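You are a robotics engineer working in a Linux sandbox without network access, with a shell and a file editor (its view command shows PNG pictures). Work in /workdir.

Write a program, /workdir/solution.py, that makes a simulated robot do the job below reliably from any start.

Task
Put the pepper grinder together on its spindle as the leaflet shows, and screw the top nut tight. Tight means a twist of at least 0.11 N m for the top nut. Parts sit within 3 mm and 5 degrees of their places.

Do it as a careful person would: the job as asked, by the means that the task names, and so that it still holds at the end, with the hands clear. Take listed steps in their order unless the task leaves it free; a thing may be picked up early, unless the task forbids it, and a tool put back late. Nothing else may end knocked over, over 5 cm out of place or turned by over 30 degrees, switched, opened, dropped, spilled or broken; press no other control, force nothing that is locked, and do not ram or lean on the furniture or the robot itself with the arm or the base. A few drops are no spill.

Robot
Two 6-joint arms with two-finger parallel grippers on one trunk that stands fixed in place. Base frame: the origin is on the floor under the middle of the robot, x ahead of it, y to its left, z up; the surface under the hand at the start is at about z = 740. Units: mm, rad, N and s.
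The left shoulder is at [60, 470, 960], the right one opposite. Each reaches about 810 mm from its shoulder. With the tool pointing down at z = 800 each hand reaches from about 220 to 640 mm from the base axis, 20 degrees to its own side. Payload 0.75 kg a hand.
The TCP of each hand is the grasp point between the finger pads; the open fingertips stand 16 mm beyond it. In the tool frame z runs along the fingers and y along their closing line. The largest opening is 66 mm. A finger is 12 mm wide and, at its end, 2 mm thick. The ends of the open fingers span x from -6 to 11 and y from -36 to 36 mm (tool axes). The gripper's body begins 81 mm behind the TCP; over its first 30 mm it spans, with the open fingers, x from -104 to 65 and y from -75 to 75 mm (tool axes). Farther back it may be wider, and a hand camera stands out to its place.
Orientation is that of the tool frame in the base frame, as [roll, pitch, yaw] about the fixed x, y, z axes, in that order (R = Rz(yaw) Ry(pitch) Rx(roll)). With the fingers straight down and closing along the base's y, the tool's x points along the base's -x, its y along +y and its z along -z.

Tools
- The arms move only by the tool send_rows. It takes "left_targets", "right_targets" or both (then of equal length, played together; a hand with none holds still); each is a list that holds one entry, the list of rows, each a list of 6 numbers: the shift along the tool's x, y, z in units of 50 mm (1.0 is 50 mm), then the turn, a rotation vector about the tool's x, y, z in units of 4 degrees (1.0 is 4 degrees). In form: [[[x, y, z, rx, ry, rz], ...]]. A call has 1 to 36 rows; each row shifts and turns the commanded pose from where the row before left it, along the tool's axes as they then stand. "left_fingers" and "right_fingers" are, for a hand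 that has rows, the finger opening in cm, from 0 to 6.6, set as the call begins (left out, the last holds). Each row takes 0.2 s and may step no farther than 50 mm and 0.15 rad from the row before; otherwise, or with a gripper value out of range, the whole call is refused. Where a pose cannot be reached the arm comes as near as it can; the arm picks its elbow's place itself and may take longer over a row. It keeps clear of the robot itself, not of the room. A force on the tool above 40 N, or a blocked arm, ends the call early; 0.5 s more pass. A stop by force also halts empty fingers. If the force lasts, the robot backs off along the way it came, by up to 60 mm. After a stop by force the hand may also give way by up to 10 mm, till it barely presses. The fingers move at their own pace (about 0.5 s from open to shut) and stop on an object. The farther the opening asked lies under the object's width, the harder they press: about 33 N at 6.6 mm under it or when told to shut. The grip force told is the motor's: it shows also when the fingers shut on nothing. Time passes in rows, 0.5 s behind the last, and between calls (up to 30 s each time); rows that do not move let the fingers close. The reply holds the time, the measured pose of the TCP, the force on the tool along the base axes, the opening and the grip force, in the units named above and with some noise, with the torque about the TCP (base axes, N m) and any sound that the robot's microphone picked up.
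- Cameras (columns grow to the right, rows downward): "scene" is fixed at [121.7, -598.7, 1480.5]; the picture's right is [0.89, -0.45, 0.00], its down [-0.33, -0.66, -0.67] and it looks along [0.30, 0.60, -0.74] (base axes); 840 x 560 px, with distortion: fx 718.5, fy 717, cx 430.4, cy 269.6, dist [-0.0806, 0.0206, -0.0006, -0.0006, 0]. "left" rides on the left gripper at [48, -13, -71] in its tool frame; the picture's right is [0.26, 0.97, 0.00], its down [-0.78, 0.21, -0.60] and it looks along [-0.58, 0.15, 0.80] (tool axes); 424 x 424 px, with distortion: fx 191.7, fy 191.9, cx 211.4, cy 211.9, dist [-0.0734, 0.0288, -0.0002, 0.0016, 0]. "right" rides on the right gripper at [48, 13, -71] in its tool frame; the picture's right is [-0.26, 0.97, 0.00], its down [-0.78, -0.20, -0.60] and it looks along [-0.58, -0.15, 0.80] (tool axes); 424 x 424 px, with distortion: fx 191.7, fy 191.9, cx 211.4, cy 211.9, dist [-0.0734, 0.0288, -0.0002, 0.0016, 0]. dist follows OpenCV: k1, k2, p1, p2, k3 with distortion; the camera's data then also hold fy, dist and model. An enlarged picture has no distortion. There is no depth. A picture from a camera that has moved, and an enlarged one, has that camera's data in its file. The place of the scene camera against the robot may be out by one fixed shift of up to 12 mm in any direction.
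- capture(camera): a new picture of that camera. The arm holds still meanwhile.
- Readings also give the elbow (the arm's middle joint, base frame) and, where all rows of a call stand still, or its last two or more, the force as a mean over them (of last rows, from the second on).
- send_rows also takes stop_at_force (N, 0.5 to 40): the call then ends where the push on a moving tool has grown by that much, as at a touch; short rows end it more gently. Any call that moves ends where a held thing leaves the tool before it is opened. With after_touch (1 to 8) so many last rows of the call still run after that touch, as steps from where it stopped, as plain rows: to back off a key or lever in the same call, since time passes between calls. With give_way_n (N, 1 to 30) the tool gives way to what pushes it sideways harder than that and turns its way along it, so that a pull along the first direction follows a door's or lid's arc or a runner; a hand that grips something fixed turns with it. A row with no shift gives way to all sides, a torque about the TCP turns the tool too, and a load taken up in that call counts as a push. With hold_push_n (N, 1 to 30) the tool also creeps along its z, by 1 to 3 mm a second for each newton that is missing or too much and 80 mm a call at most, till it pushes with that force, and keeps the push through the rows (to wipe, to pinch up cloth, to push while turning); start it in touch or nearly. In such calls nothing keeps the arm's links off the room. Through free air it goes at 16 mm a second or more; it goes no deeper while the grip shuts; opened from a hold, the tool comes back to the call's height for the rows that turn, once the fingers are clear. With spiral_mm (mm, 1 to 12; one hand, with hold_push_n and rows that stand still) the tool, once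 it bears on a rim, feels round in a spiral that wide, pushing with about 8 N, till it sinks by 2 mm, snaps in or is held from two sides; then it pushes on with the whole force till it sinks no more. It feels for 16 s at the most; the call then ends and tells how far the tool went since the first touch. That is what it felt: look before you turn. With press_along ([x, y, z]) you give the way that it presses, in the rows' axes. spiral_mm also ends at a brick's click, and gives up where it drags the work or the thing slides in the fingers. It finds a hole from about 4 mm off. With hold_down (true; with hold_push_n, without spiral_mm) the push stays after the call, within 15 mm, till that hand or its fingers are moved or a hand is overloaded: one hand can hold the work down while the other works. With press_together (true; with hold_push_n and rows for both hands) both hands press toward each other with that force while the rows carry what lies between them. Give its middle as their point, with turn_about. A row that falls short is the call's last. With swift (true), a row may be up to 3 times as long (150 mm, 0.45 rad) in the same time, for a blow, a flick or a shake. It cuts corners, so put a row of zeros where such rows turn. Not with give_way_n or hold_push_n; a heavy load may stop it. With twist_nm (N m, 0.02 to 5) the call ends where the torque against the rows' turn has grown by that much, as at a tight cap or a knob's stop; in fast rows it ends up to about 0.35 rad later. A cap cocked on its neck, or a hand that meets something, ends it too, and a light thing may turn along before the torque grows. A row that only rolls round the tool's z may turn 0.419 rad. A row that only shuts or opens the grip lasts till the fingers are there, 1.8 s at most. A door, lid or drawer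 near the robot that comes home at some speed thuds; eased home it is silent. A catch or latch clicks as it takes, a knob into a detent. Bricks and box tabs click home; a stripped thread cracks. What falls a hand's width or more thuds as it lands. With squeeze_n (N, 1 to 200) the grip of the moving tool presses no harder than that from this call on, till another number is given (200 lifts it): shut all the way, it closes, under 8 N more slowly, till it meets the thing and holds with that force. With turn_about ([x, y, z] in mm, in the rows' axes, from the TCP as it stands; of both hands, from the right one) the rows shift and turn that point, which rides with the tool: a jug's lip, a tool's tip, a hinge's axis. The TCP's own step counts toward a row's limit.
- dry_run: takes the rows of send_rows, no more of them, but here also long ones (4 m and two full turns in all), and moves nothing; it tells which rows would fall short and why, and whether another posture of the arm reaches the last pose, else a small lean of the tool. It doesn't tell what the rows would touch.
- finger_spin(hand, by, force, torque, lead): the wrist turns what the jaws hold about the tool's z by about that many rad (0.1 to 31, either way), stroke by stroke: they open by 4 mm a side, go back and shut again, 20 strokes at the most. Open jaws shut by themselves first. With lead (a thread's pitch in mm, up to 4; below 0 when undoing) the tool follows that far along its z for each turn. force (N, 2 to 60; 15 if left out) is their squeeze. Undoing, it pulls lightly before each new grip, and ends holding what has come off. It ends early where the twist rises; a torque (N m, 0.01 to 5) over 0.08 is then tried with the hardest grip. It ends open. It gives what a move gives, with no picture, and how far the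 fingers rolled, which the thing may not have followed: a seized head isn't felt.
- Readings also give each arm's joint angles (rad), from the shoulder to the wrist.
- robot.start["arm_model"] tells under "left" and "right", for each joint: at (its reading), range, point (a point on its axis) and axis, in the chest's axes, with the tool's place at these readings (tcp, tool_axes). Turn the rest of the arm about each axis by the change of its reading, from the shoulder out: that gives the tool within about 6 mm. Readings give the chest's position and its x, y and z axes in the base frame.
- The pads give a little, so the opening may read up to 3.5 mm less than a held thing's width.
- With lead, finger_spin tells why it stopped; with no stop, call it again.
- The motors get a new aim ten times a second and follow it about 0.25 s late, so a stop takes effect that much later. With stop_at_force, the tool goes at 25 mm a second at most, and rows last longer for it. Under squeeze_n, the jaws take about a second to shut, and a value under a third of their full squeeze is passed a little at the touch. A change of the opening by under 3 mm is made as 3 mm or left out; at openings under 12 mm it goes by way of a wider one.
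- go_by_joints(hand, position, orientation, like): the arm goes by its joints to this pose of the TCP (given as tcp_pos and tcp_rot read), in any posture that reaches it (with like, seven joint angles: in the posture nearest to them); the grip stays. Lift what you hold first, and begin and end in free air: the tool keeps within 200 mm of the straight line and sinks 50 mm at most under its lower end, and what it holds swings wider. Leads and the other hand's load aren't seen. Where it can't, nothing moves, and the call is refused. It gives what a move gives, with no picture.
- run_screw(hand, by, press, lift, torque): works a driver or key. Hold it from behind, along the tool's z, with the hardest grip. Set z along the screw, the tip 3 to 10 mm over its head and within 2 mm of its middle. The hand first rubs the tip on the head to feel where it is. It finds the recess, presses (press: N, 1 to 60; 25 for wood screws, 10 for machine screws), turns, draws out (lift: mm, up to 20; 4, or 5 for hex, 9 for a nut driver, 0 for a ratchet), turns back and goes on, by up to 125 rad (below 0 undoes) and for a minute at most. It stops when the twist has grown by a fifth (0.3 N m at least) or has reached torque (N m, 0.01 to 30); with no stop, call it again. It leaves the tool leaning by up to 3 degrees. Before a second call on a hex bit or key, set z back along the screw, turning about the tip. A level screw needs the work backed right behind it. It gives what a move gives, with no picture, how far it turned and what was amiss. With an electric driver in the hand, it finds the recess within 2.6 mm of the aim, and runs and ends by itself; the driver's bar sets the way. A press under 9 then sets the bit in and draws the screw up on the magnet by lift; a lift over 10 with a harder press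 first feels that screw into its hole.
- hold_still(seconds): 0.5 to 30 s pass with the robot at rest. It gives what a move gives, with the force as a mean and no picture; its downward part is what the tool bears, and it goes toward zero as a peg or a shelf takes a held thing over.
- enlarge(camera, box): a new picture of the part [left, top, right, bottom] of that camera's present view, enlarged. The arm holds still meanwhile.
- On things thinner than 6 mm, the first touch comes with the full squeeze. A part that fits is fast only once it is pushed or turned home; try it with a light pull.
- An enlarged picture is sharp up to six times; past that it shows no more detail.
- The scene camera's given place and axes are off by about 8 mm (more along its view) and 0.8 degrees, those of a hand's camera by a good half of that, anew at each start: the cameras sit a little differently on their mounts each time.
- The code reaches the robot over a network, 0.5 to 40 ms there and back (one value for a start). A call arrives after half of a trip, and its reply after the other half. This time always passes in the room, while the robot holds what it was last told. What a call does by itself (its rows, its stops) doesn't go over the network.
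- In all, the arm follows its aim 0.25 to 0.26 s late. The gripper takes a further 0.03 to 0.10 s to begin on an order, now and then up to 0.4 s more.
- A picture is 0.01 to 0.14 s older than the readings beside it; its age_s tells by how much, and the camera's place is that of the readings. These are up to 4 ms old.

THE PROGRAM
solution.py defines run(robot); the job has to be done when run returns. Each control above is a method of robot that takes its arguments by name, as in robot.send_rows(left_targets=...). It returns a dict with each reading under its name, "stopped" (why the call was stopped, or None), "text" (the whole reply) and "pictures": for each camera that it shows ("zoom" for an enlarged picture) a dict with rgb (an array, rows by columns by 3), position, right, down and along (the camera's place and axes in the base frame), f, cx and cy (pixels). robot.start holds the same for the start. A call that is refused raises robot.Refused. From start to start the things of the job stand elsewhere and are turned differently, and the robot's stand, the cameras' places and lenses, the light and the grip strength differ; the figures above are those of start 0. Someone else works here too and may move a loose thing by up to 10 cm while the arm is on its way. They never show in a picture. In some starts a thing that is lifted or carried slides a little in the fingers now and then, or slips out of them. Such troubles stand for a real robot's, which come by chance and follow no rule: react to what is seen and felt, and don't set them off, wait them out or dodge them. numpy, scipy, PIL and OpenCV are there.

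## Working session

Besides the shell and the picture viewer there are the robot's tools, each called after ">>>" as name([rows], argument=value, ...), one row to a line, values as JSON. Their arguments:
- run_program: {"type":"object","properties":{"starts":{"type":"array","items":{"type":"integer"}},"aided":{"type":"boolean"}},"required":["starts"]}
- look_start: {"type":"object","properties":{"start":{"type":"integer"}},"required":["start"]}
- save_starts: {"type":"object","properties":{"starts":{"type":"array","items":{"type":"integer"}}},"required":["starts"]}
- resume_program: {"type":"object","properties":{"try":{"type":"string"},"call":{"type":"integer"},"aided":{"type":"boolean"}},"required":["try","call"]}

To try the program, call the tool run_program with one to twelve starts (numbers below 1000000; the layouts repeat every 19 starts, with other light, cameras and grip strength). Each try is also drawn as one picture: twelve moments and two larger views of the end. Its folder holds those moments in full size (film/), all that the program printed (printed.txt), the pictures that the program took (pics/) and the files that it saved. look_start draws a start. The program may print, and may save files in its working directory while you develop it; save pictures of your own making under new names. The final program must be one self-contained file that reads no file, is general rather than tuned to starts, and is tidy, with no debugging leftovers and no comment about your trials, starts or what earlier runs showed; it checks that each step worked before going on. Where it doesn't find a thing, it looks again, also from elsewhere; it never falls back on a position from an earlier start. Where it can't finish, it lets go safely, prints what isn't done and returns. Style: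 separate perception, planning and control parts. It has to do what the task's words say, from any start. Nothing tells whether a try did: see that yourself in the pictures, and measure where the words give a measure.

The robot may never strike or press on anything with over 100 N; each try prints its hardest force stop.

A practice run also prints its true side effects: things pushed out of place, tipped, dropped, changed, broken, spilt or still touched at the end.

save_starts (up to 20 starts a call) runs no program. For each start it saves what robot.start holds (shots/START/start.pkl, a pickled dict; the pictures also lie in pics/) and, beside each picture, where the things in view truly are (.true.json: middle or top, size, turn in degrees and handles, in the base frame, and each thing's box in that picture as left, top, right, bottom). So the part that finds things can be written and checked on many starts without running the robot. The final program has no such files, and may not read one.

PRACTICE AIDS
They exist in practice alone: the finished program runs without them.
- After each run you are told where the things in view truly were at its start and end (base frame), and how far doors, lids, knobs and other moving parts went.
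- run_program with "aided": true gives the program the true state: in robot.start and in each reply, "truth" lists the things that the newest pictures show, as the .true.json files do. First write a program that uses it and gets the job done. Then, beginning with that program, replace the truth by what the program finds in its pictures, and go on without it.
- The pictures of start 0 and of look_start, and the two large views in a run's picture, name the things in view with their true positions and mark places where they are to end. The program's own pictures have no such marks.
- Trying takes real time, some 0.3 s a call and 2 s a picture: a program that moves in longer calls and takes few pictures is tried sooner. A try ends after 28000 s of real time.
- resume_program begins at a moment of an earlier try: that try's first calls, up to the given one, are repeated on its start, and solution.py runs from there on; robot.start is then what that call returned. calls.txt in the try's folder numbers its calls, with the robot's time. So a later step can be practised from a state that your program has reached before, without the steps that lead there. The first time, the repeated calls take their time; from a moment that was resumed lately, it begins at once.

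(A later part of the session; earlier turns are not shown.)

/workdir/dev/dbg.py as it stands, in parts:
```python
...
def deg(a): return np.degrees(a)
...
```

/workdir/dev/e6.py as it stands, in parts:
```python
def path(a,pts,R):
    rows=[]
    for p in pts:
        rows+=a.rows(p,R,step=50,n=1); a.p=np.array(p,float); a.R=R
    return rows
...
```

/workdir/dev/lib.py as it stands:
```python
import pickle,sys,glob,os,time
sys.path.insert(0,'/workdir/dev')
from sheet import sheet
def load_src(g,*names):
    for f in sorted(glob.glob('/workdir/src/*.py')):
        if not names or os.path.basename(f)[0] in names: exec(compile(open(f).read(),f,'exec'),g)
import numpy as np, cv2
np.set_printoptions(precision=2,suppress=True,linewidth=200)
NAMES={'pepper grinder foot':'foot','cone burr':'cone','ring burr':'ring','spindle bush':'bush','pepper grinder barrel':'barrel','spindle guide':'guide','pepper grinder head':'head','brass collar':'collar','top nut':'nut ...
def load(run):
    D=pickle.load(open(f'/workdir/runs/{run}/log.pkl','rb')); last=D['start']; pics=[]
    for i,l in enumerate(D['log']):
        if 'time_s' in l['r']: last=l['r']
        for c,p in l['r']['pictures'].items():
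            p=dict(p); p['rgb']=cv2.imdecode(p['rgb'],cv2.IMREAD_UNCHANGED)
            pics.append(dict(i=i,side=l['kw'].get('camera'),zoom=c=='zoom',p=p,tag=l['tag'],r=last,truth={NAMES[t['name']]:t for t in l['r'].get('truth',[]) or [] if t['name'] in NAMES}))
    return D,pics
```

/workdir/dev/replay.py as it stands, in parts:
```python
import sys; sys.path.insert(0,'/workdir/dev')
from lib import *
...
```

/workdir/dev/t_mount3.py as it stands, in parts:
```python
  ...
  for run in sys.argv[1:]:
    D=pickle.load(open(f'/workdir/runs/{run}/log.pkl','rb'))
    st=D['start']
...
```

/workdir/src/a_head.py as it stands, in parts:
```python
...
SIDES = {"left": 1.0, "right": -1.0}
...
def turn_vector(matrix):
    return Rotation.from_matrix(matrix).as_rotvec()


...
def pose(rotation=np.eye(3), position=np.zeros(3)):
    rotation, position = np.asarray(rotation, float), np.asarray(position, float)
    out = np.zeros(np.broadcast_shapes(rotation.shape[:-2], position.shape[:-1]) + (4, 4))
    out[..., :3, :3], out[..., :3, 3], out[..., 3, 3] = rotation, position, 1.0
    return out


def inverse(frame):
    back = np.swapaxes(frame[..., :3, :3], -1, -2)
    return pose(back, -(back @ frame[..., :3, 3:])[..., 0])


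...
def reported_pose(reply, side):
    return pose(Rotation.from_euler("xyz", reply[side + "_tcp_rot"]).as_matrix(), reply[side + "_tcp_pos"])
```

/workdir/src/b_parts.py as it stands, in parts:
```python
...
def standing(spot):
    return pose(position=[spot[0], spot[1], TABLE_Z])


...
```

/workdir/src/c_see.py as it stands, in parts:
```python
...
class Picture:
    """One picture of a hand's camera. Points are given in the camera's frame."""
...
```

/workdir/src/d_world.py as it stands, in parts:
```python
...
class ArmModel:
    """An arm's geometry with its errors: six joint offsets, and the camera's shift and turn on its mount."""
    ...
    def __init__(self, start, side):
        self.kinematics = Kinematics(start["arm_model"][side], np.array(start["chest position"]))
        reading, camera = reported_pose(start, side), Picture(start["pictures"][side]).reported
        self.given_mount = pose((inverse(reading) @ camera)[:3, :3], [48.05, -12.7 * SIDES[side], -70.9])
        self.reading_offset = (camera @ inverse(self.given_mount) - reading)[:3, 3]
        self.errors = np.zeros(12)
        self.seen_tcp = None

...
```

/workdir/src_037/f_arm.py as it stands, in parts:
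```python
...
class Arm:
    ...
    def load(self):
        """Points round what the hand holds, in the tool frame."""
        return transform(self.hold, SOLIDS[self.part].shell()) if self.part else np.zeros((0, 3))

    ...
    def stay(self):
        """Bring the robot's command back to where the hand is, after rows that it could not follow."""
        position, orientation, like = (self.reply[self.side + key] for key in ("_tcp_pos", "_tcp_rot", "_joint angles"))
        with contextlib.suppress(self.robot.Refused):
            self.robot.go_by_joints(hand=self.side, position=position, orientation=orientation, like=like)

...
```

>>> run_program(starts=[15,16,17,18,19,20], aided=true)

```text
start 15: the program ran to its end; ended at 153 s after 191 calls; force stops 0; side effects: none; picture: runs/038_start15/film.png
truly, at the start (base frame, mm): pepper grinder foot middle [370.0, -146.0, 823.0], turned -6.0 degrees; cone burr middle [327.0, 167.0, 749.0], turned -135.0 degrees; ring burr middle [511.0, -186.0, 748.0], turned 136.0 degrees; spindle bush middle [457.0, 250.0, 752.0], turned -142.0 degrees; pepper grinder barrel middle [431.0, 32.0, 787.0], turned -170.0 degrees; spindle guide middle [360.0, -32.0, 747.0], turned 179.0 degrees; pepper grinder head middle [336.0, 46.0, 756.0], turned -54.0 degrees; brass collar middle [299.0, -32.0, 744.0], turned -138.0 degrees; top nut middle [506.0, 49.0, 750.0], turned -28.0 degrees; leaflet middle [674.0, -15.0, 873.0], turned -90.0 degrees
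truly, at the end (base frame, mm): pepper grinder foot middle [372.0, -145.0, 823.0], turned -6.0 degrees; ring burr middle [511.0, -186.0, 748.0], turned 136.0 degrees; spindle bush middle [457.0, 250.0, 752.0], turned -142.0 degrees; pepper grinder barrel middle [431.0, 32.0, 787.0], turned -170.0 degrees; spindle guide middle [360.0, -32.0, 747.0], turned 179.0 degrees; pepper grinder head middle [336.0, 46.0, 756.0], turned -54.0 degrees; brass collar middle [299.0, -32.0, 744.0], turned -138.0 degrees; top nut middle [506.0, 49.0, 750.0], turned -28.0 degrees
Setback: the spindle's tip is not seen
Setback: the left hand was stopped on its way
Setback: the cone burr slipped out of the fingers
Stopped: Failure('no hand can bring the cone burr to the spindle')
Not done: fit the cone burr, fit the ring burr, fit the spindle bush, fit the barrel, fit the spindle guide, fit the head, fit the brass collar, fit the top nut, tighten the top nut

start 16: the program ran to its end; ended at 518 s after 502 calls; force stops 0; side effects: pm head on the floor; picture: runs/038_start16/film.png
truly, at the start (base frame, mm): pepper grinder foot middle [303.0, 270.0, 823.0], turned 146.0 degrees; cone burr middle [380.0, -62.0, 749.0], turned -6.0 degrees; ring burr middle [477.0, 55.0, 748.0], turned 173.0 degrees; spindle bush middle [409.0, 73.0, 752.0], turned 159.0 degrees; pepper grinder barrel middle [396.0, 182.0, 787.0], turned -135.0 degrees; spindle guide middle [359.0, -179.0, 747.0], turned -2.0 degrees; pepper grinder head middle [288.0, -16.0, 756.0], turned -135.0 degrees; brass collar middle [416.0, -105.0, 744.0], turned -147.0 degrees; top nut middle [287.0, -92.0, 750.0], turned -60.0 degrees; leaflet middle [624.0, -65.0, 873.0], turned -90.0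 degrees; leaflet middle [616.0, 360.0, 873.0], turned 90.0 degrees
truly, at the end (base frame, mm): pepper grinder foot middle [293.0, 91.0, 823.0], turned 125.0 degrees; pepper grinder barrel middle [293.0, 91.0, 801.0], turned -166.0 degrees; spindle guide middle [293.0, 91.0, 849.0], turned -32.0 degrees; brass collar middle [416.0, -105.0, 744.0], turned -147.0 degrees; top nut middle [287.0, -92.0, 750.0], turned -60.0 degrees; leaflet middle [616.0, 360.0, 873.0], turned 90.0 degrees
Setback: the ring burr slipped out of the fingers
Setback: the right hand was stopped on its way
Setback: the head slipped out of the fingers
Stopped: Failure('the head was not found')
Not done: fit the head, fit the brass collar, fit the top nut, tighten the top nut

start 17: the program ran to its end; ended at 700 s after 669 calls; force stops 0; side effects: none; picture: runs/038_start17/film.png
truly, at the start (base frame, mm): pepper grinder foot middle [290.0, 213.0, 823.0], turned 167.0 degrees; cone burr middle [304.0, 131.0, 749.0], turned -37.0 degrees; ring burr middle [398.0, -45.0, 748.0], turned -9.0 degrees; spindle bush middle [361.0, 338.0, 752.0], turned -144.0 degrees; pepper grinder barrel middle [416.0, 276.0, 787.0], turned 61.0 degrees; spindle guide middle [467.0, 50.0, 747.0], turned -142.0 degrees; pepper grinder head middle [281.0, 387.0, 756.0], turned -29.0 degrees; brass collar middle [409.0, 177.0, 744.0], turned -88.0 degrees; top nut middle [393.0, -147.0, 750.0], turned -167.0 degrees; leaflet middle [616.0, 460.0, 873.0], turned 90.0 degrees; leaflet middle [624.0, 35.0, 873.0], turned -90.0 degrees
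truly, at the end (base frame, mm): pepper grinder foot middle [297.0, -42.0, 823.0], turned 154.0 degrees; pepper grinder barrel middle [297.0, -41.0, 801.0], turned -18.0 degrees; spindle guide middle [296.0, -42.0, 849.0], turned -154.0 degrees; pepper grinder head middle [297.0, -42.0, 873.0], turned 41.0 degrees; brass collar middle [297.0, -42.0, 893.0], turned -175.0 degrees; top nut middle [297.0, -42.0, 907.0], turned 118.0 degrees; leaflet middle [616.0, 460.0, 873.0], turned 90.0 degrees
Setback: the right hand was stopped on its way
Setback: the top nut slipped out of the fingers
The grinder is together and its top nut is tight.

start 18: the program ran to its end; ended at 726 s after 689 calls; force stops 0; side effects: none; picture: runs/038_start18/film.png
truly, at the start (base frame, mm): pepper grinder foot middle [300.0, 92.0, 823.0], turned -21.0 degrees; cone burr middle [328.0, 310.0, 749.0], turned -52.0 degrees; ring burr middle [302.0, 12.0, 748.0], turned 130.0 degrees; spindle bush middle [431.0, -73.0, 752.0], turned 82.0 degrees; pepper grinder barrel middle [381.0, 111.0, 787.0], turned -89.0 degrees; spindle guide middle [445.0, -143.0, 747.0], turned 28.0 degrees; pepper grinder head middle [415.0, 33.0, 756.0], turned 21.0 degrees; brass collar middle [300.0, -153.0, 744.0], turned 48.0 degrees; top nut middle [269.0, -220.0, 750.0], turned -138.0 degrees; leaflet middle [624.0, -65.0, 873.0], turned -90.0 degrees
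truly, at the end (base frame, mm): pepper grinder foot middle [360.0, -45.0, 823.0], turned -30.0 degrees; pepper grinder barrel middle [359.0, -45.0, 801.0], turned 121.0 degrees; spindle guide middle [360.0, -45.0, 849.0], turned 4.0 degrees; pepper grinder head middle [360.0, -45.0, 873.0], turned 40.0 degrees; brass collar middle [360.0, -45.0, 893.0], turned 120.0 degrees; top nut middle [360.0, -45.0, 907.0], turned -159.0 degrees; leaflet middle [616.0, 360.0, 873.0], turned 90.0 degrees
Setback: the barrel is not where it was
Setback: the barrel has slid down in the fingers
The grinder is together and its top nut is tight.

start 19: the program ran to its end; ended at 696 s after 685 calls; force stops 0; side effects: none; picture: runs/038_start19/film.png
truly, at the start (base frame, mm): pepper grinder foot middle [365.0, -232.0, 823.0], turned 71.0 degrees; cone burr middle [375.0, 82.0, 749.0], turned -31.0 degrees; ring burr middle [383.0, 151.0, 748.0], turned 47.0 degrees; spindle bush middle [439.0, 180.0, 752.0], turned -103.0 degrees; pepper grinder barrel middle [354.0, -19.0, 787.0], turned 121.0 degrees; spindle guide middle [459.0, -281.0, 747.0], turned -118.0 degrees; pepper grinder head middle [455.0, -135.0, 756.0], turned -163.0 degrees; brass collar middle [534.0, 24.0, 744.0], turned -46.0 degrees; top nut middle [462.0, -18.0, 750.0], turned 127.0 degrees; leaflet middle [674.0, -165.0, 873.0], turned -90.0 degrees; leaflet middle [666.0, 260.0, 873.0], turned 90.0 degrees
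truly, at the end (base frame, mm): pepper grinder foot middle [356.0, -117.0, 823.0], turned 76.0 degrees; pepper grinder barrel middle [356.0, -117.0, 801.0], turned -143.0 degrees; spindle guide middle [356.0, -118.0, 849.0], turned -169.0 degrees; pepper grinder head middle [356.0, -118.0, 873.0], turned 123.0 degrees; brass collar middle [356.0, -117.0, 893.0], turned -70.0 degrees; top nut middle [356.0, -117.0, 907.0], turned 106.0 degrees
The grinder is together and its top nut is tight.

start 20: the program ran to its end; ended at 730 s after 696 calls; force stops 0; side effects: none; picture: runs/038_start20/film.png
truly, at the start (base frame, mm): pepper grinder foot middle [432.0, -123.0, 823.0], turned 78.0 degrees; cone burr middle [454.0, 38.0, 749.0], turned -13.0 degrees; ring burr middle [349.0, 104.0, 748.0], turned 73.0 degrees; spindle bush middle [338.0, 22.0, 752.0], turned 64.0 degrees; pepper grinder barrel middle [424.0, 141.0, 787.0], turned 17.0 degrees; spindle guide middle [276.0, -190.0, 747.0], turned -118.0 degrees; pepper grinder head middle [367.0, 280.0, 756.0], turned -107.0 degrees; brass collar middle [475.0, -243.0, 744.0], turned 159.0 degrees; top nut middle [382.0, -19.0, 750.0], turned 21.0 degrees; leaflet middle [624.0, -65.0, 873.0], turned -90.0 degrees
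truly, at the end (base frame, mm): pepper grinder foot middle [280.0, -39.0, 823.0], turned 84.0 degrees; pepper grinder barrel middle [280.0, -40.0, 801.0], turned -2.0 degrees; spindle guide middle [281.0, -40.0, 849.0], turned -10.0 degrees; pepper grinder head middle [281.0, -39.0, 873.0], turned -72.0 degrees; brass collar middle [281.0, -39.0, 893.0], turned -150.0 degrees; top nut middle [280.0, -39.0, 907.0], turned 25.0 degrees; leaflet middle [616.0, 360.0, 873.0], turned 90.0 degrees
Setback: the fingers did not get hold of the spindle guide
The grinder is together and its top nut is tight.
```

```bash
cd /workdir; grep -n "" runs/038_start15/out.txt | sed -n '/survey {/,$p' | cut -c1-220 | head -120
```

```text
25:138 survey {'foot': array([ 372., -140.]), 'guide': array([361., -28.]), 'ring': array([ 513., -179.]), 'collar': array([299., -29.]), 'cone': array([325., 169.]), 'head': array([335.,  50.]), 'nut': array([505.,  55.
26:138 left [ 1.05 -1.35  1.57 -1.84 -0.2   2.5 ] [  3.6   -2.2  -11.75]
27:138 right [-2.23 -1.2   0.77  9.78 -1.94 -1.71] [-1.8  -2.57  1.45]
28:138 SNAP foot
29:138 SNAP cone
30:139       l go rows 25 [327.03 174.38 809.49] miss [-1.28 -0.57  3.46] [-0.4  0.1  0.1] F [-8.  5.  3.] op 42.0
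31:141     locate look_at cone 0.76 [322.61 167.11 751.13] d [-2.36 -2.06  2.13] tilt 0.5
32:142       l take rows 4 [325.27 172.26 770.31] miss [-0.67 -0.53  0.1 ] [-0.3  0.2 -0.1] F [-7.  5.  4.] op 42.0
33:143       l settle rows 5 [326.01 172.8  762.74] miss [0.08 0.01 0.53] [ 0.4 -0.1 -0.2] F [-5.  3.  5.] op 42.0
34:144       l take rows 2 [326.13 172.59 762.35] miss [ 0.2  -0.19  0.14] [ 0.3 -0.2 -0.4] F [-6.  5.  7.] op 19.6
35:145       l pick rows 6 [325.11 172.97 792.32] miss [-0.83  0.18 -9.9 ] [ 0.6  0.5 -0.2] F [ 3. -2. -8.] op 19.6
36:147     locate measure_hold cone 0.19 [317.2  160.81 782.22] d [ 2.99  1.55 -2.24] tilt 0.7
37:148     locate measure_hold cone 0.33 [316.89 159.78 773.83] d [0.69 0.58 1.03] tilt 1.1
38:148     locate measure_hold cone 0.45 [317.34 165.49 779.16] d [1.69 3.38 2.14] tilt 1.1
39:148     locate measure_hold cone 0.34 [316.08 159.33 778.87] d [0.53 0.99 1.01] tilt 1.2
40:148     hold [10.77 -0.4  15.09] [-33.92   1.92]
41:148 PICKED cone left tilt 35 yaw -120 grip at [10.77 -0.4  15.09] axis [-0.56  0.03 -0.83] ([324.0, 169.0, 779.0], 2)
42:149       l go rows 15 [ 403.22 -106.6   955.11] miss [ 0.16  1.55 -0.53] [ 0.   0.1 -0.1] F [-13.  22.  -4.] op 19.6
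43:151     locate measure_hold cone 0.89 [ 401.02 -110.43  944.21] d [-1.49  3.77  1.37] tilt 2.1
44:151     hold [13.36 -0.41 11.7 ] [-33.7   -0.57]
45:152     locate sight_tip base 0.76 [ 374.53 -147.39  754.22] d [ 2.28 -7.3   4.72] tilt 0.4
46:152       true ('foot', 370, -146, 823, -6, 0) ('nut', 506, 49, 750, -28, 0)
47:153     locate sight_tip tip 0.86 [ 376.21 -146.67  912.14] d [1.74 0.72 0.42] tilt 0.6
48:154       l go rows 6 [ 349.36 -148.25  955.35] miss [0.52 0.91 1.51] [ 0.2  0.1 -0.1] F [-10.  24.  -5.] op 19.6
49:156     locate measure_hold cone 0.90 [ 347.37 -152.45  944.56] d [ 0.02 -0.05 -0.05] tilt 0.0
50:156     hold [13.34 -0.41 11.76] [-33.73  -0.62]
51:157     locate sight_tip base 0.82 [ 374.56 -147.88  753.51] d [ 0.09 -0.49 -0.71] tilt 0.3
52:157       true ('foot', 370, -146, 823, -6, 0) ('nut', 506, 49, 750, -28, 0)
53:158     locate sight_tip tip 0.80 [ 375.76 -147.48  911.79] d [1.25 0.39 0.79] tilt 0.4
54:158   TIP [ 376.38 -148.01  911.1 ] ([370.0, -146.0, 823.0], 0)
55:159    SHORT row 5 (row 5: the arm is stretched; short by 6.0 mm and 0.0 rad)
56:160       l enter rows 6 [ 376.47 -144.1   952.97] miss [-2.    8.01  7.68] [ 0.4 -0.1  0.6] F [-3.  5.  2.] op 19.6
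57:161    SHORT row 3 (row 3: the arm is stretched; short by 5.0 mm and 0.0 rad)
58:162       l settle rows 5 [ 376.33 -145.83  931.2 ] miss [-2.14  6.27 -6.08] [1.4 0.7 0.3] F [ 3. -6.  1.] op 19.6
59:162   ENTER cone False
60:163       l go rows 5 [ 335.19 -146.27  933.02] miss [  1.14   0.72 -20.52] [ 1.7  0.7 -0. ] F [ 12. -26.   5.] op 19.6
61:165     locate measure_hold cone 0.89 [ 332.36 -149.59  921.81] d [-0.01  0.01  0.07] tilt 0.1
62:165     hold [13.31 -0.41 11.7 ] [-33.85  -0.71]
63:166     locate sight_tip base 0.16 [ 373.97 -150.14  751.64] d [-2.42 -2.13  2.14] tilt 0.1
64:166       true ('foot', 350, -147, 828, -7, 14) ('nut', 506, 49, 750, -28, 0)
65:167     locate sight_tip tip 0.07 [ 375.43 -147.11  907.36] d [-0.95  0.89  0.36] tilt 0.0
66:167 PRINT Setback: the spindle's tip is not seen
67:167 SNAP cone
68:168       l find rows 4 [ 334.5  -145.81  971.45] miss [  0.45   1.18 -12.7 ] [ 1.1  0.6 -0.3] F [-7. 17. -3.] op 19.6
69:169       l go rows 24 [ 278.21  450.39 1046.46] miss [-1.79  0.39 -3.54] [ 0.2  1.1 -0. ] F [ 1. -1. -3.] op 19.6
70:170       r go rows 11 [ 330.45 -189.36  958.8 ] miss [ 0.03 -2.78 -1.2 ] [-0.5  0.3 -0.4] F [-5. -7. -1.] op 66.0
71:175   CAND foot 0.83 [ 372. -140.  750.] lean 0 head 0; ([372.0, -145.0, 823.0], 0)
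72:175 FOUND foot [   0.      0.      1.    371.56 -139.94  740.  ] ([372.0, -145.0, 823.0], 0)
73:176       r go rows 11 [ 279.33 -449.37 1048.42] miss [-0.67  0.63 -1.58] [ 0.4  0.2 -0.1] F [-3. -1. -7.] op 66.0
74:176 SETDOWN cone left tilt 34 yaw -110 at [322. 163. 764.] lean 0
75:177    STOPPED send_rows stopped in row 4 (left hand): the held thing left the tool; the commanded pose is now the measured one
76:177     heard: thud, thud
77:177       l go rows 24 [ 284.93  403.52 1008.5 ] miss [-36.7  240.8  204.37] [29.8 13.8 89.7] F [ 0. -2.  2.] op 0.0
78:177 PRINT Setback: the left hand was stopped on its way
79:177 SNAP foot
80:177 PRINT Setback: the cone burr slipped out of the fingers
81:177 SNAP foot
82:178       l find rows 3 [ 285.03  403.53 1008.5 ] miss [0.1 0.  0. ] [-0. -0.  0.] F [-0. -2.  2.] op 0.0
83:179       l go rows 7 [240.52 441.8  960.46] miss [ 1.56 -0.29  0.46] [-0.  -0.1 -0. ] F [6. 0. 4.] op 66.0
84:183   CAND cone 0.62 [254. 256. 751.] lean 90 head 18; 0.58 [239. 243. 751.] lean 90 head -162; 0.52 [255. 193. 750.] lean 110 head -179; 0.45 [244. 175. 751.] lean 90 head 11; 0.38 [498.  66. 749.] lean 0 head -0; ([
85:183     locate locate_threaded cone 0.00 [ 371.56 -139.94  768.  ] d [-0. -0.  0.] tilt 0.0
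86:183     locate locate_threaded cone 0.00 [ 371.56 -139.94  768.  ] d [-0.  0.  0.] tilt 0.0
87:183     locate locate_threaded cone 0.00 [ 371.56 -139.94  768.  ] d [-0.  0.  0.] tilt 0.0
88:183     locate locate_threaded cone 0.00 [ 371.56 -139.94  772.  ] d [-0.  0.  0.] tilt 0.0
89:183     locate locate_threaded cone 0.00 [ 371.56 -139.94  776.  ] d [-0.  0.  0.] tilt 0.0
90:183 SEAT cone 0.00 [-0. -0.  0.] ([24.0, 181.0, 56.0], 104) ([372.0, -145.0, 823.0], 0)
91:183     locate find base 0.00 [ 371.56 -139.94  749.5 ] d [-0. -0.  0.] tilt 0.0
92:183       true ('foot', 372, -145, 823, -6, 0) ('nut', 506, 49, 750, -28, 0)
93:184       l find rows 3 [240.33 441.8  960.05] miss [ 1.36 -0.29  0.05] [-0.  -0.1 -0. ] F [ 5. -0.  3.] op 66.0
94:185       l go rows 6 [215.2  308.88 958.44] miss [-0.06  3.93 -1.56] [0.5 0.4 0.4] F [-4.  6. -3.] op 66.0
95:189   CAND cone 0.59 [254. 121. 750.] lean 110 head -179; 0.59 [238. 154. 751.] lean 90 head -157; 0.59 [252. 166. 751.] lean 90 head 23; 0.51 [ 498. -155.  749.] lean 180 head 132; 0.50 [253. 151. 750.] lean 110 head
96:189 FOUND cone [  0.    -0.     1.   494.57  65.03 740.  ] ([24.0, 181.0, 56.0], 104)
97:189 SNAP cone
98:189 PRINT Stopped: Failure('no hand can bring the cone burr to the spindle')
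99:190       l  rows 3 [216.13 307.62 959.74] miss [ 0.87  2.66 -0.26] [0.3 0.2 0.4] F [-3.  3. -1.] op 66.0
100:191       l go rows 14 [ 278.27  449.76 1048.92] miss [-1.73 -0.24 -1.08] [-0.2  0.1  0.1] F [-6.  1. -6.] op 66.0
101:191 PRINT Not done: fit the cone burr, fit the ring burr, fit the spindle bush, fit the barrel, fit the spindle guide, fit the head, fit the brass collar, fit the top nut, tighten the top nut
102:191 CPU 40.324023472 MB 347
```

View /workdir/runs/038_start15/film.png

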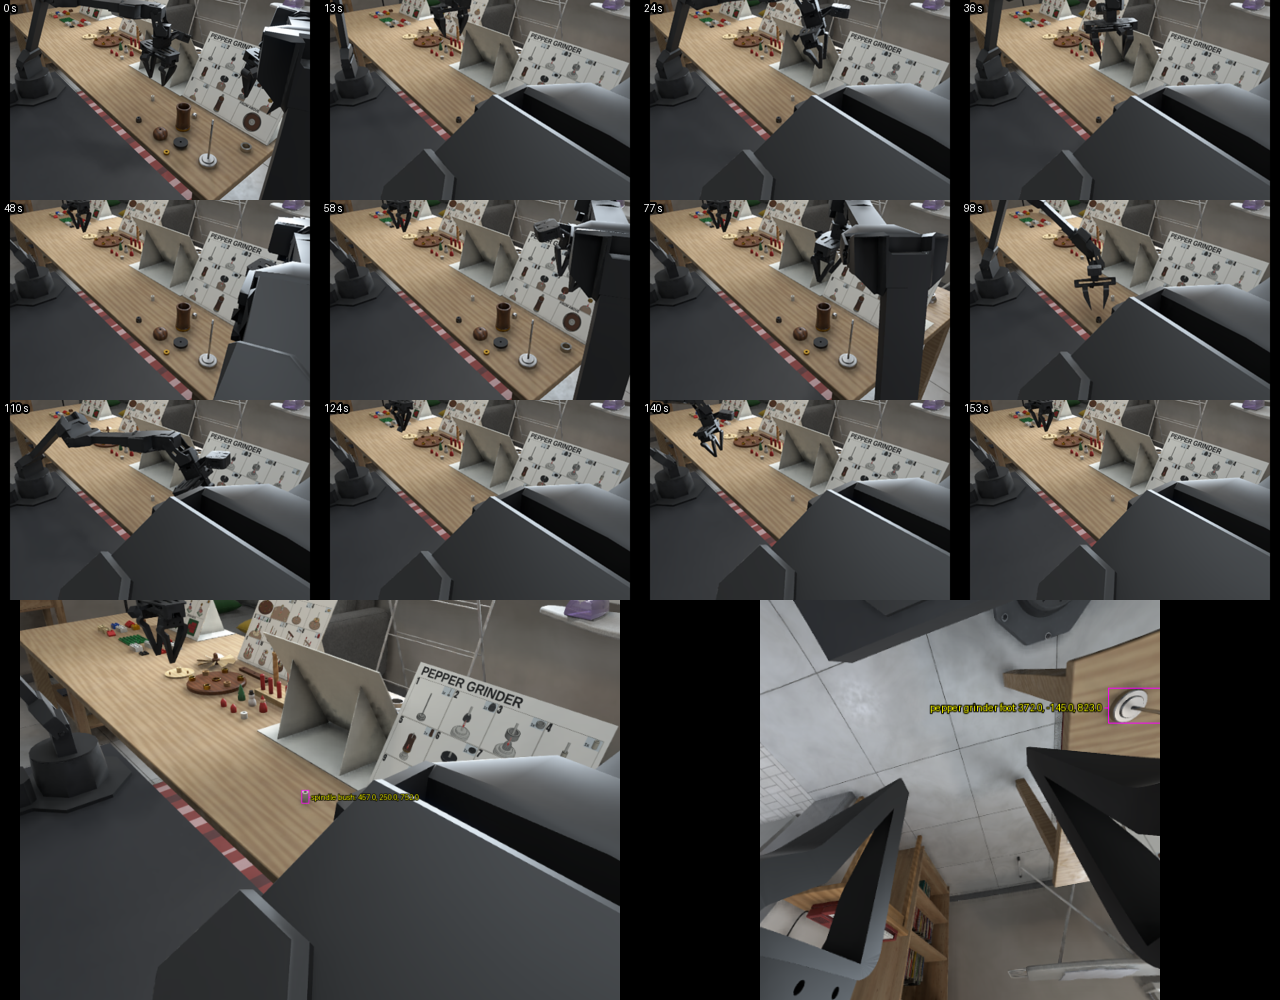

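```bash
cd /workdir; cat dev/replay.py; cat > dev/t_off.py <<'E'
import sys; sys.path.insert(0,'/workdir/dev')
from replay import *
for run in sys.argv[1:]:
    D=pickle.load(open(f'/workdir/runs/{run}/log.pkl','rb'))
    print(run)
    for side in SIDES:
        m=ArmModel(D['start'],side); print(side,'reading_offset',m.reading_offset, 'start rel', (inverse(reported_pose(D['start'],side))@Picture(D['start']['pictures'][side]).reported)[:3,3])
        last=None; k=0
        for i,c in enumerate(D['log']):
            if side+'_tcp_pos' in c['r'] and c['name']=='send_rows': last=reported_pose(c['r'],side)
            if c['name']=='capture' and c['kw']['camera']==side and last is not None:
                p=c['r']['pictures'][side]; cam=pose(np.transpose([p['right'],p['down'],p['along']]),p['position'])
                k+=1
                if k<25: print('  ',i+1,c['tag'],(cam@inverse(m.given_mount)-last)[:3,3]-m.reading_offset, deg(turn_vector((cam@inverse(m.given_mount))[:3,:3]@last[:3,:3].T)))
E
sed -i 's/deg(/np.degrees(/' dev/t_off.py; python3 dev/t_off.py 038_start15
```

```text
import sys; sys.path.insert(0,'/workdir/dev')
from lib import *
load_src(globals())
class Fake:
    def __init__(s,p): s.p=p
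    def capture(s,camera): return dict(pictures={camera:s.p['p']})
class RView(View):
    def __init__(s,p,zs,model,opening=66):
        View.__init__(s,Fake(p),p['side'],model,opening); s.zs=[Picture(z['p']) for z in zs]; s.rec=p
    def zoom(s,points):
        best=max(s.zs+[s.wide],key=lambda z:z.focal[0]*z.shows(z.project(points)).mean()**6)
        return best
def views(run,tag=None):
    D,P=load(run); M={s:ArmModel(D['start'],s) for s in SIDES}; V=[]
    for i,p in enumerate(P):
        if p['zoom'] or (tag and not p['tag'].startswith(tag)): continue
        zs=[]
        for z in P[i+1:]:
            if not z['zoom']: break
            zs.append(z)
        V.append(RView(p,zs,M[p['side']],p['r'][p['side']+'_opening']))
    T={NAMES[t['name']]:np.array(t['centre']) for t in D['start']['truth'] if t['name'] in NAMES}
    for p in P:
        for n,t in p['truth'].items(): T.setdefault(n,np.array(t['centre']))
    return D,M,V,T
def draw(pic,solid,place,hidden=lambda p:np.zeros(len(p),bool),im=None,col=(0,255,0),k=1):
    if im is None: im=cv2.resize(pic.rgb.astype(np.uint8),None,fx=k,fy=k,interpolation=cv2.INTER_CUBIC)
    for u,v in (outline(pic,solid,place,hidden).pixels+.5)*k-.5: cv2.circle(im,(int(u*16),int(v*16)),12,col,-1,cv2.LINE_AA,4)
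    return im
038_start15
left reading_offset [ 4.56  2.09 -6.25] start rel [ 43.44 -10.68 -64.66]
   6 survey [ 1.34 -0.35  1.65] [ 0.04 -0.08 -0.03]
   12 survey [-3.28 -6.63  0.83] [ 0.01 -0.11  0.06]
   22 survey [-7.94 -4.76  0.23] [-0.08 -0.09 -0.06]
   30 survey [ 0.58 -5.57  2.17] [-0.02 -0.09  0.04]
   37 survey [ 2.48 -1.33  3.28] [ 0.   -0.08  0.09]
   44 survey [-0.04 -0.15  0.04] [ 0.02 -0.04 -0.07]
   53 survey [-4.25  3.41  0.27] [-0.05  0.02  0.01]
   61 survey [ 2.55 -2.47  4.02] [ 0.02 -0.04 -0.04]
   140 pick [-7.38 -8.39  4.15] [-0.06 -0.14  0.09]
   146 pick [-7.59 -8.26  3.44] [-0.01 -0.11 -0.  ]
   150 sight_tip [-0.77 -7.79  4.13] [-0.    0.01  0.04]
   155 sight_tip [-0.63 -7.81  4.16] [ 0.   -0.06  0.03]
   164 sight_tip [-0.71 -7.46  3.61] [-0.05 -0.09 -0.  ]
   180 find [ 0.69 -4.12  1.49] [ 0.03 -0.04  0.03]
   186 find [-0.27 -6.14  1.76] [ 0.   -0.05 -0.  ]
right reading_offset [ 0.52 -0.68 -0.59] start rel [ 47.53  12.02 -70.31]
   71 survey [-0.04  0.16 -0.07] [ 0.04 -0.05  0.06]
   78 survey [-0.3  -0.17  0.23] [-0.08  0.07  0.04]
   87 survey [-0.22  0.03  0.13] [-0.14  0.02 -0.03]
   97 survey [-0.02  0.17  0.25] [0.01 0.03 0.08]
   103 survey [0.2  0.2  0.06] [-0.02 -0.01 -0.  ]
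   112 survey [-0.26  0.3  -0.06] [0.01 0.02 0.04]
   121 survey [ 0.01  0.07 -0.07] [ 0.04 -0.06 -0.  ]
   129 survey [-0.27  0.12  0.22] [-0.04  0.02  0.01]
   171 find [-0.12  0.21  0.02] [-0.    0.05  0.04]
```

```bash
cd /workdir; cat > dev/t_off2.py <<'E'
import sys,glob; sys.path.insert(0,'/workdir/dev')
from replay import *
np.set_printoptions(precision=2,suppress=True,linewidth=200)
for f in sorted(glob.glob('/workdir/shots/*/start.pkl'),key=lambda f:int(f.split('/')[-2])):
    S=pickle.load(open(f,'rb'))
    print(f.split('/')[-2],*[(inverse(reported_pose(S,s))@Picture(S['pictures'][s]).reported)[:3,3] for s in SIDES], *[np.degrees(turn_vector((inverse(reported_pose(S,s))@Picture(S['pictures'][s]).reported)[:3,:3])) for s in SIDES])
for run in ['038_start15','038_start16','038_start17','038_start18','038_start19','038_start20']:
    D=pickle.load(open(f'/workdir/runs/{run}/log.pkl','rb'))
    for side in SIDES:
        A=[];b=[];W=[]
        for c in D['log']:
            if c['name']=='capture' and c['kw']['camera']==side:
                p=c['r']['pictures'][side]; cam=pose(np.transpose([p['right'],p['down'],p['along']]),p['position']); r=reported_pose(c['r'],side)
                A.append(np.c_[r[:3,:3],np.eye(3)]); b.append(cam[:3,3]-r[:3,3]); W.append((inverse(r)@cam)[:3,:3])
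        A=np.vstack(A);b=np.concatenate(b); x=np.linalg.lstsq(A,b,rcond=None)[0]
        x8=np.linalg.lstsq(A[:24],b[:24],rcond=None)[0]
        print(run,side,len(W),x,'rms %.2f'%np.std(A@x-b),'first 8:',x8,'rms %.2f'%np.sqrt(np.mean((A@x8-b)**2)), 'rot sd',np.degrees(np.std(turn_vector(np.array(W)@W[0].T),0)))
print(p['position'],p['right'],c['r'][side+'_tcp_pos'],c['r'][side+'_tcp_rot'],c['r'][side+'_joint angles'])
E
python3 dev/t_off2.py; grep -h -A2 "survey {" runs/038*/out.txt | cut -c1-120 | grep -v survey
```

```text
0 [ 47.45 -13.11 -71.25] [ 48.54  12.76 -70.41] [-31.14 -24.04  72.44] [-25.65 -33.4  100.78]
1 [ 48.19 -13.67 -71.25] [ 48.33  13.65 -70.58] [-31.17 -23.88  72.37] [-25.67 -33.21 100.81]
2 [ 47.57 -12.7  -71.57] [ 48.92  12.46 -70.54] [-31.2  -23.93  72.59] [-25.73 -33.35 100.87]
3 [ 48.94 -12.56 -71.47] [ 47.26  13.12 -70.37] [-31.15 -24.    72.55] [-25.62 -33.3  100.93]
4 [ 48.2  -11.62 -71.1 ] [ 47.38  11.95 -70.51] [-31.14 -23.94  72.41] [-25.61 -33.42 100.81]
5 [ 48.73 -13.7  -71.36] [ 47.76  13.42 -70.67] [-31.22 -24.    72.44] [-25.7  -33.26 100.91]
6 [ 48.51 -13.37 -71.3 ] [ 47.73  13.12 -70.52] [-31.13 -24.1   72.43] [-25.77 -33.48 100.86]
7 [ 48.5  -12.12 -71.45] [ 47.1   12.46 -70.69] [-31.04 -24.06  72.43] [-25.66 -33.47 100.83]
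8 [ 48.31 -12.02 -71.16] [ 47.64  12.58 -70.43] [-31.29 -23.83  72.47] [-25.8  -33.24 100.85]
9 [ 47.86 -13.32 -71.17] [ 48.16  13.02 -70.76] [-31.03 -23.89  72.39] [-25.55 -33.33 100.74]
10 [ 47.49 -13.38 -71.4 ] [ 48.84  13.14 -70.19] [-31.11 -23.83  72.4 ] [-25.59 -33.24 100.73]
11 [ 48.53 -13.07 -71.14] [ 47.03  13.3  -70.42] [-31.13 -23.82  72.38] [-25.71 -33.26 100.68]
12 [ 48.3  -11.86 -71.43] [ 47.46  11.97 -70.53] [-31.29 -23.99  72.51] [-25.75 -33.38 100.89]
13 [ 47.12 -12.61 -71.1 ] [ 48.64  12.48 -70.37] [-31.04 -23.84  72.42] [-25.58 -33.21 100.79]
14 [ 47.87 -13.57 -71.41] [ 48.12  13.81 -70.47] [-31.06 -23.98  72.48] [-25.6  -33.48 100.76]
15 [ 43.44 -10.68 -64.66] [ 47.53  12.02 -70.31] [-31.14 -24.    72.39] [-25.68 -33.44 100.75]
16 [ 48.94 -12.68 -71.49] [ 47.18  12.87 -70.49] [-31.14 -24.06  72.33] [-25.8  -33.48 100.68]
17 [ 49.01 -13.37 -71.2 ] [ 47.61  13.38 -70.24] [-31.15 -24.05  72.41] [-25.67 -33.4  100.7 ]
18 [ 48.22 -11.62 -71.4 ] [ 47.94  11.66 -70.43] [-31.05 -23.9   72.54] [-25.47 -33.27 100.85]
138 left [ 1.05 -1.35  1.57 -1.84 -0.2   2.5 ] [  3.6   -2.2  -11.75]
138 right [-2.23 -1.2   0.77  9.78 -1.94 -1.71] [-1.8  -2.57  1.45]
--
130 left [ 1.32 -0.34  1.04 -1.55 -0.39 -0.69] [ 5.12 -2.61  0.97]
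130 right [ 0.67  0.15 -0.52  0.36 -1.11 -1.32] [-2.66 -4.56 -0.21]
--
122 left [ 0.09  0.15  0.01  1.85  0.79 -0.55] [-0.7   5.82  1.7 ]
122 right [ 0.44 -0.09  0.06  0.47 -1.85 -1.6 ] [-1.33  3.3   5.73]
--
120 left [ 0.74 -0.06  0.25 -1.59 -0.83 -0.44] [-5.04  6.31  4.84]
120 right [ 0.9  -0.09  0.12 -2.22 -1.62 -2.  ] [-0.09  6.1   0.47]
--
136 left [-1.21  0.48 -0.41  2.44 -1.14  0.24] [-3.56 -3.62  2.59]
136 right [-1.13  0.14 -0.32  1.81  0.83 -2.66] [-0.6  -1.33 -4.68]
--
133 left [-1.55  0.46 -0.52  4.1  -1.79  2.41] [-3.9   1.38  2.59]
133 right [ 0.59  0.45 -0.58 -2.21 -1.32  0.96] [ 2.19  1.01 -4.61]Traceback (most recent call last):
  File "/workdir/dev/t_off2.py", line 13, in <module>
    p=c['r']['pictures'][side]; cam=pose(np.transpose([p['right'],p['down'],p['along']]),p['position']); r=reported_pose(c['r'],side)
                                                                                                           ~~~~~~~~~~~~~^^^^^^^^^^^^^
  File "/workdir/src/a_head.py", line 88, in reported_pose
    return pose(Rotation.from_euler("xyz", reply[side + "_tcp_rot"]).as_matrix(), reply[side + "_tcp_pos"])
                                           ~~~~~^^^^^^^^^^^^^^^^^^^
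KeyError: 'left_tcp_rot'
```

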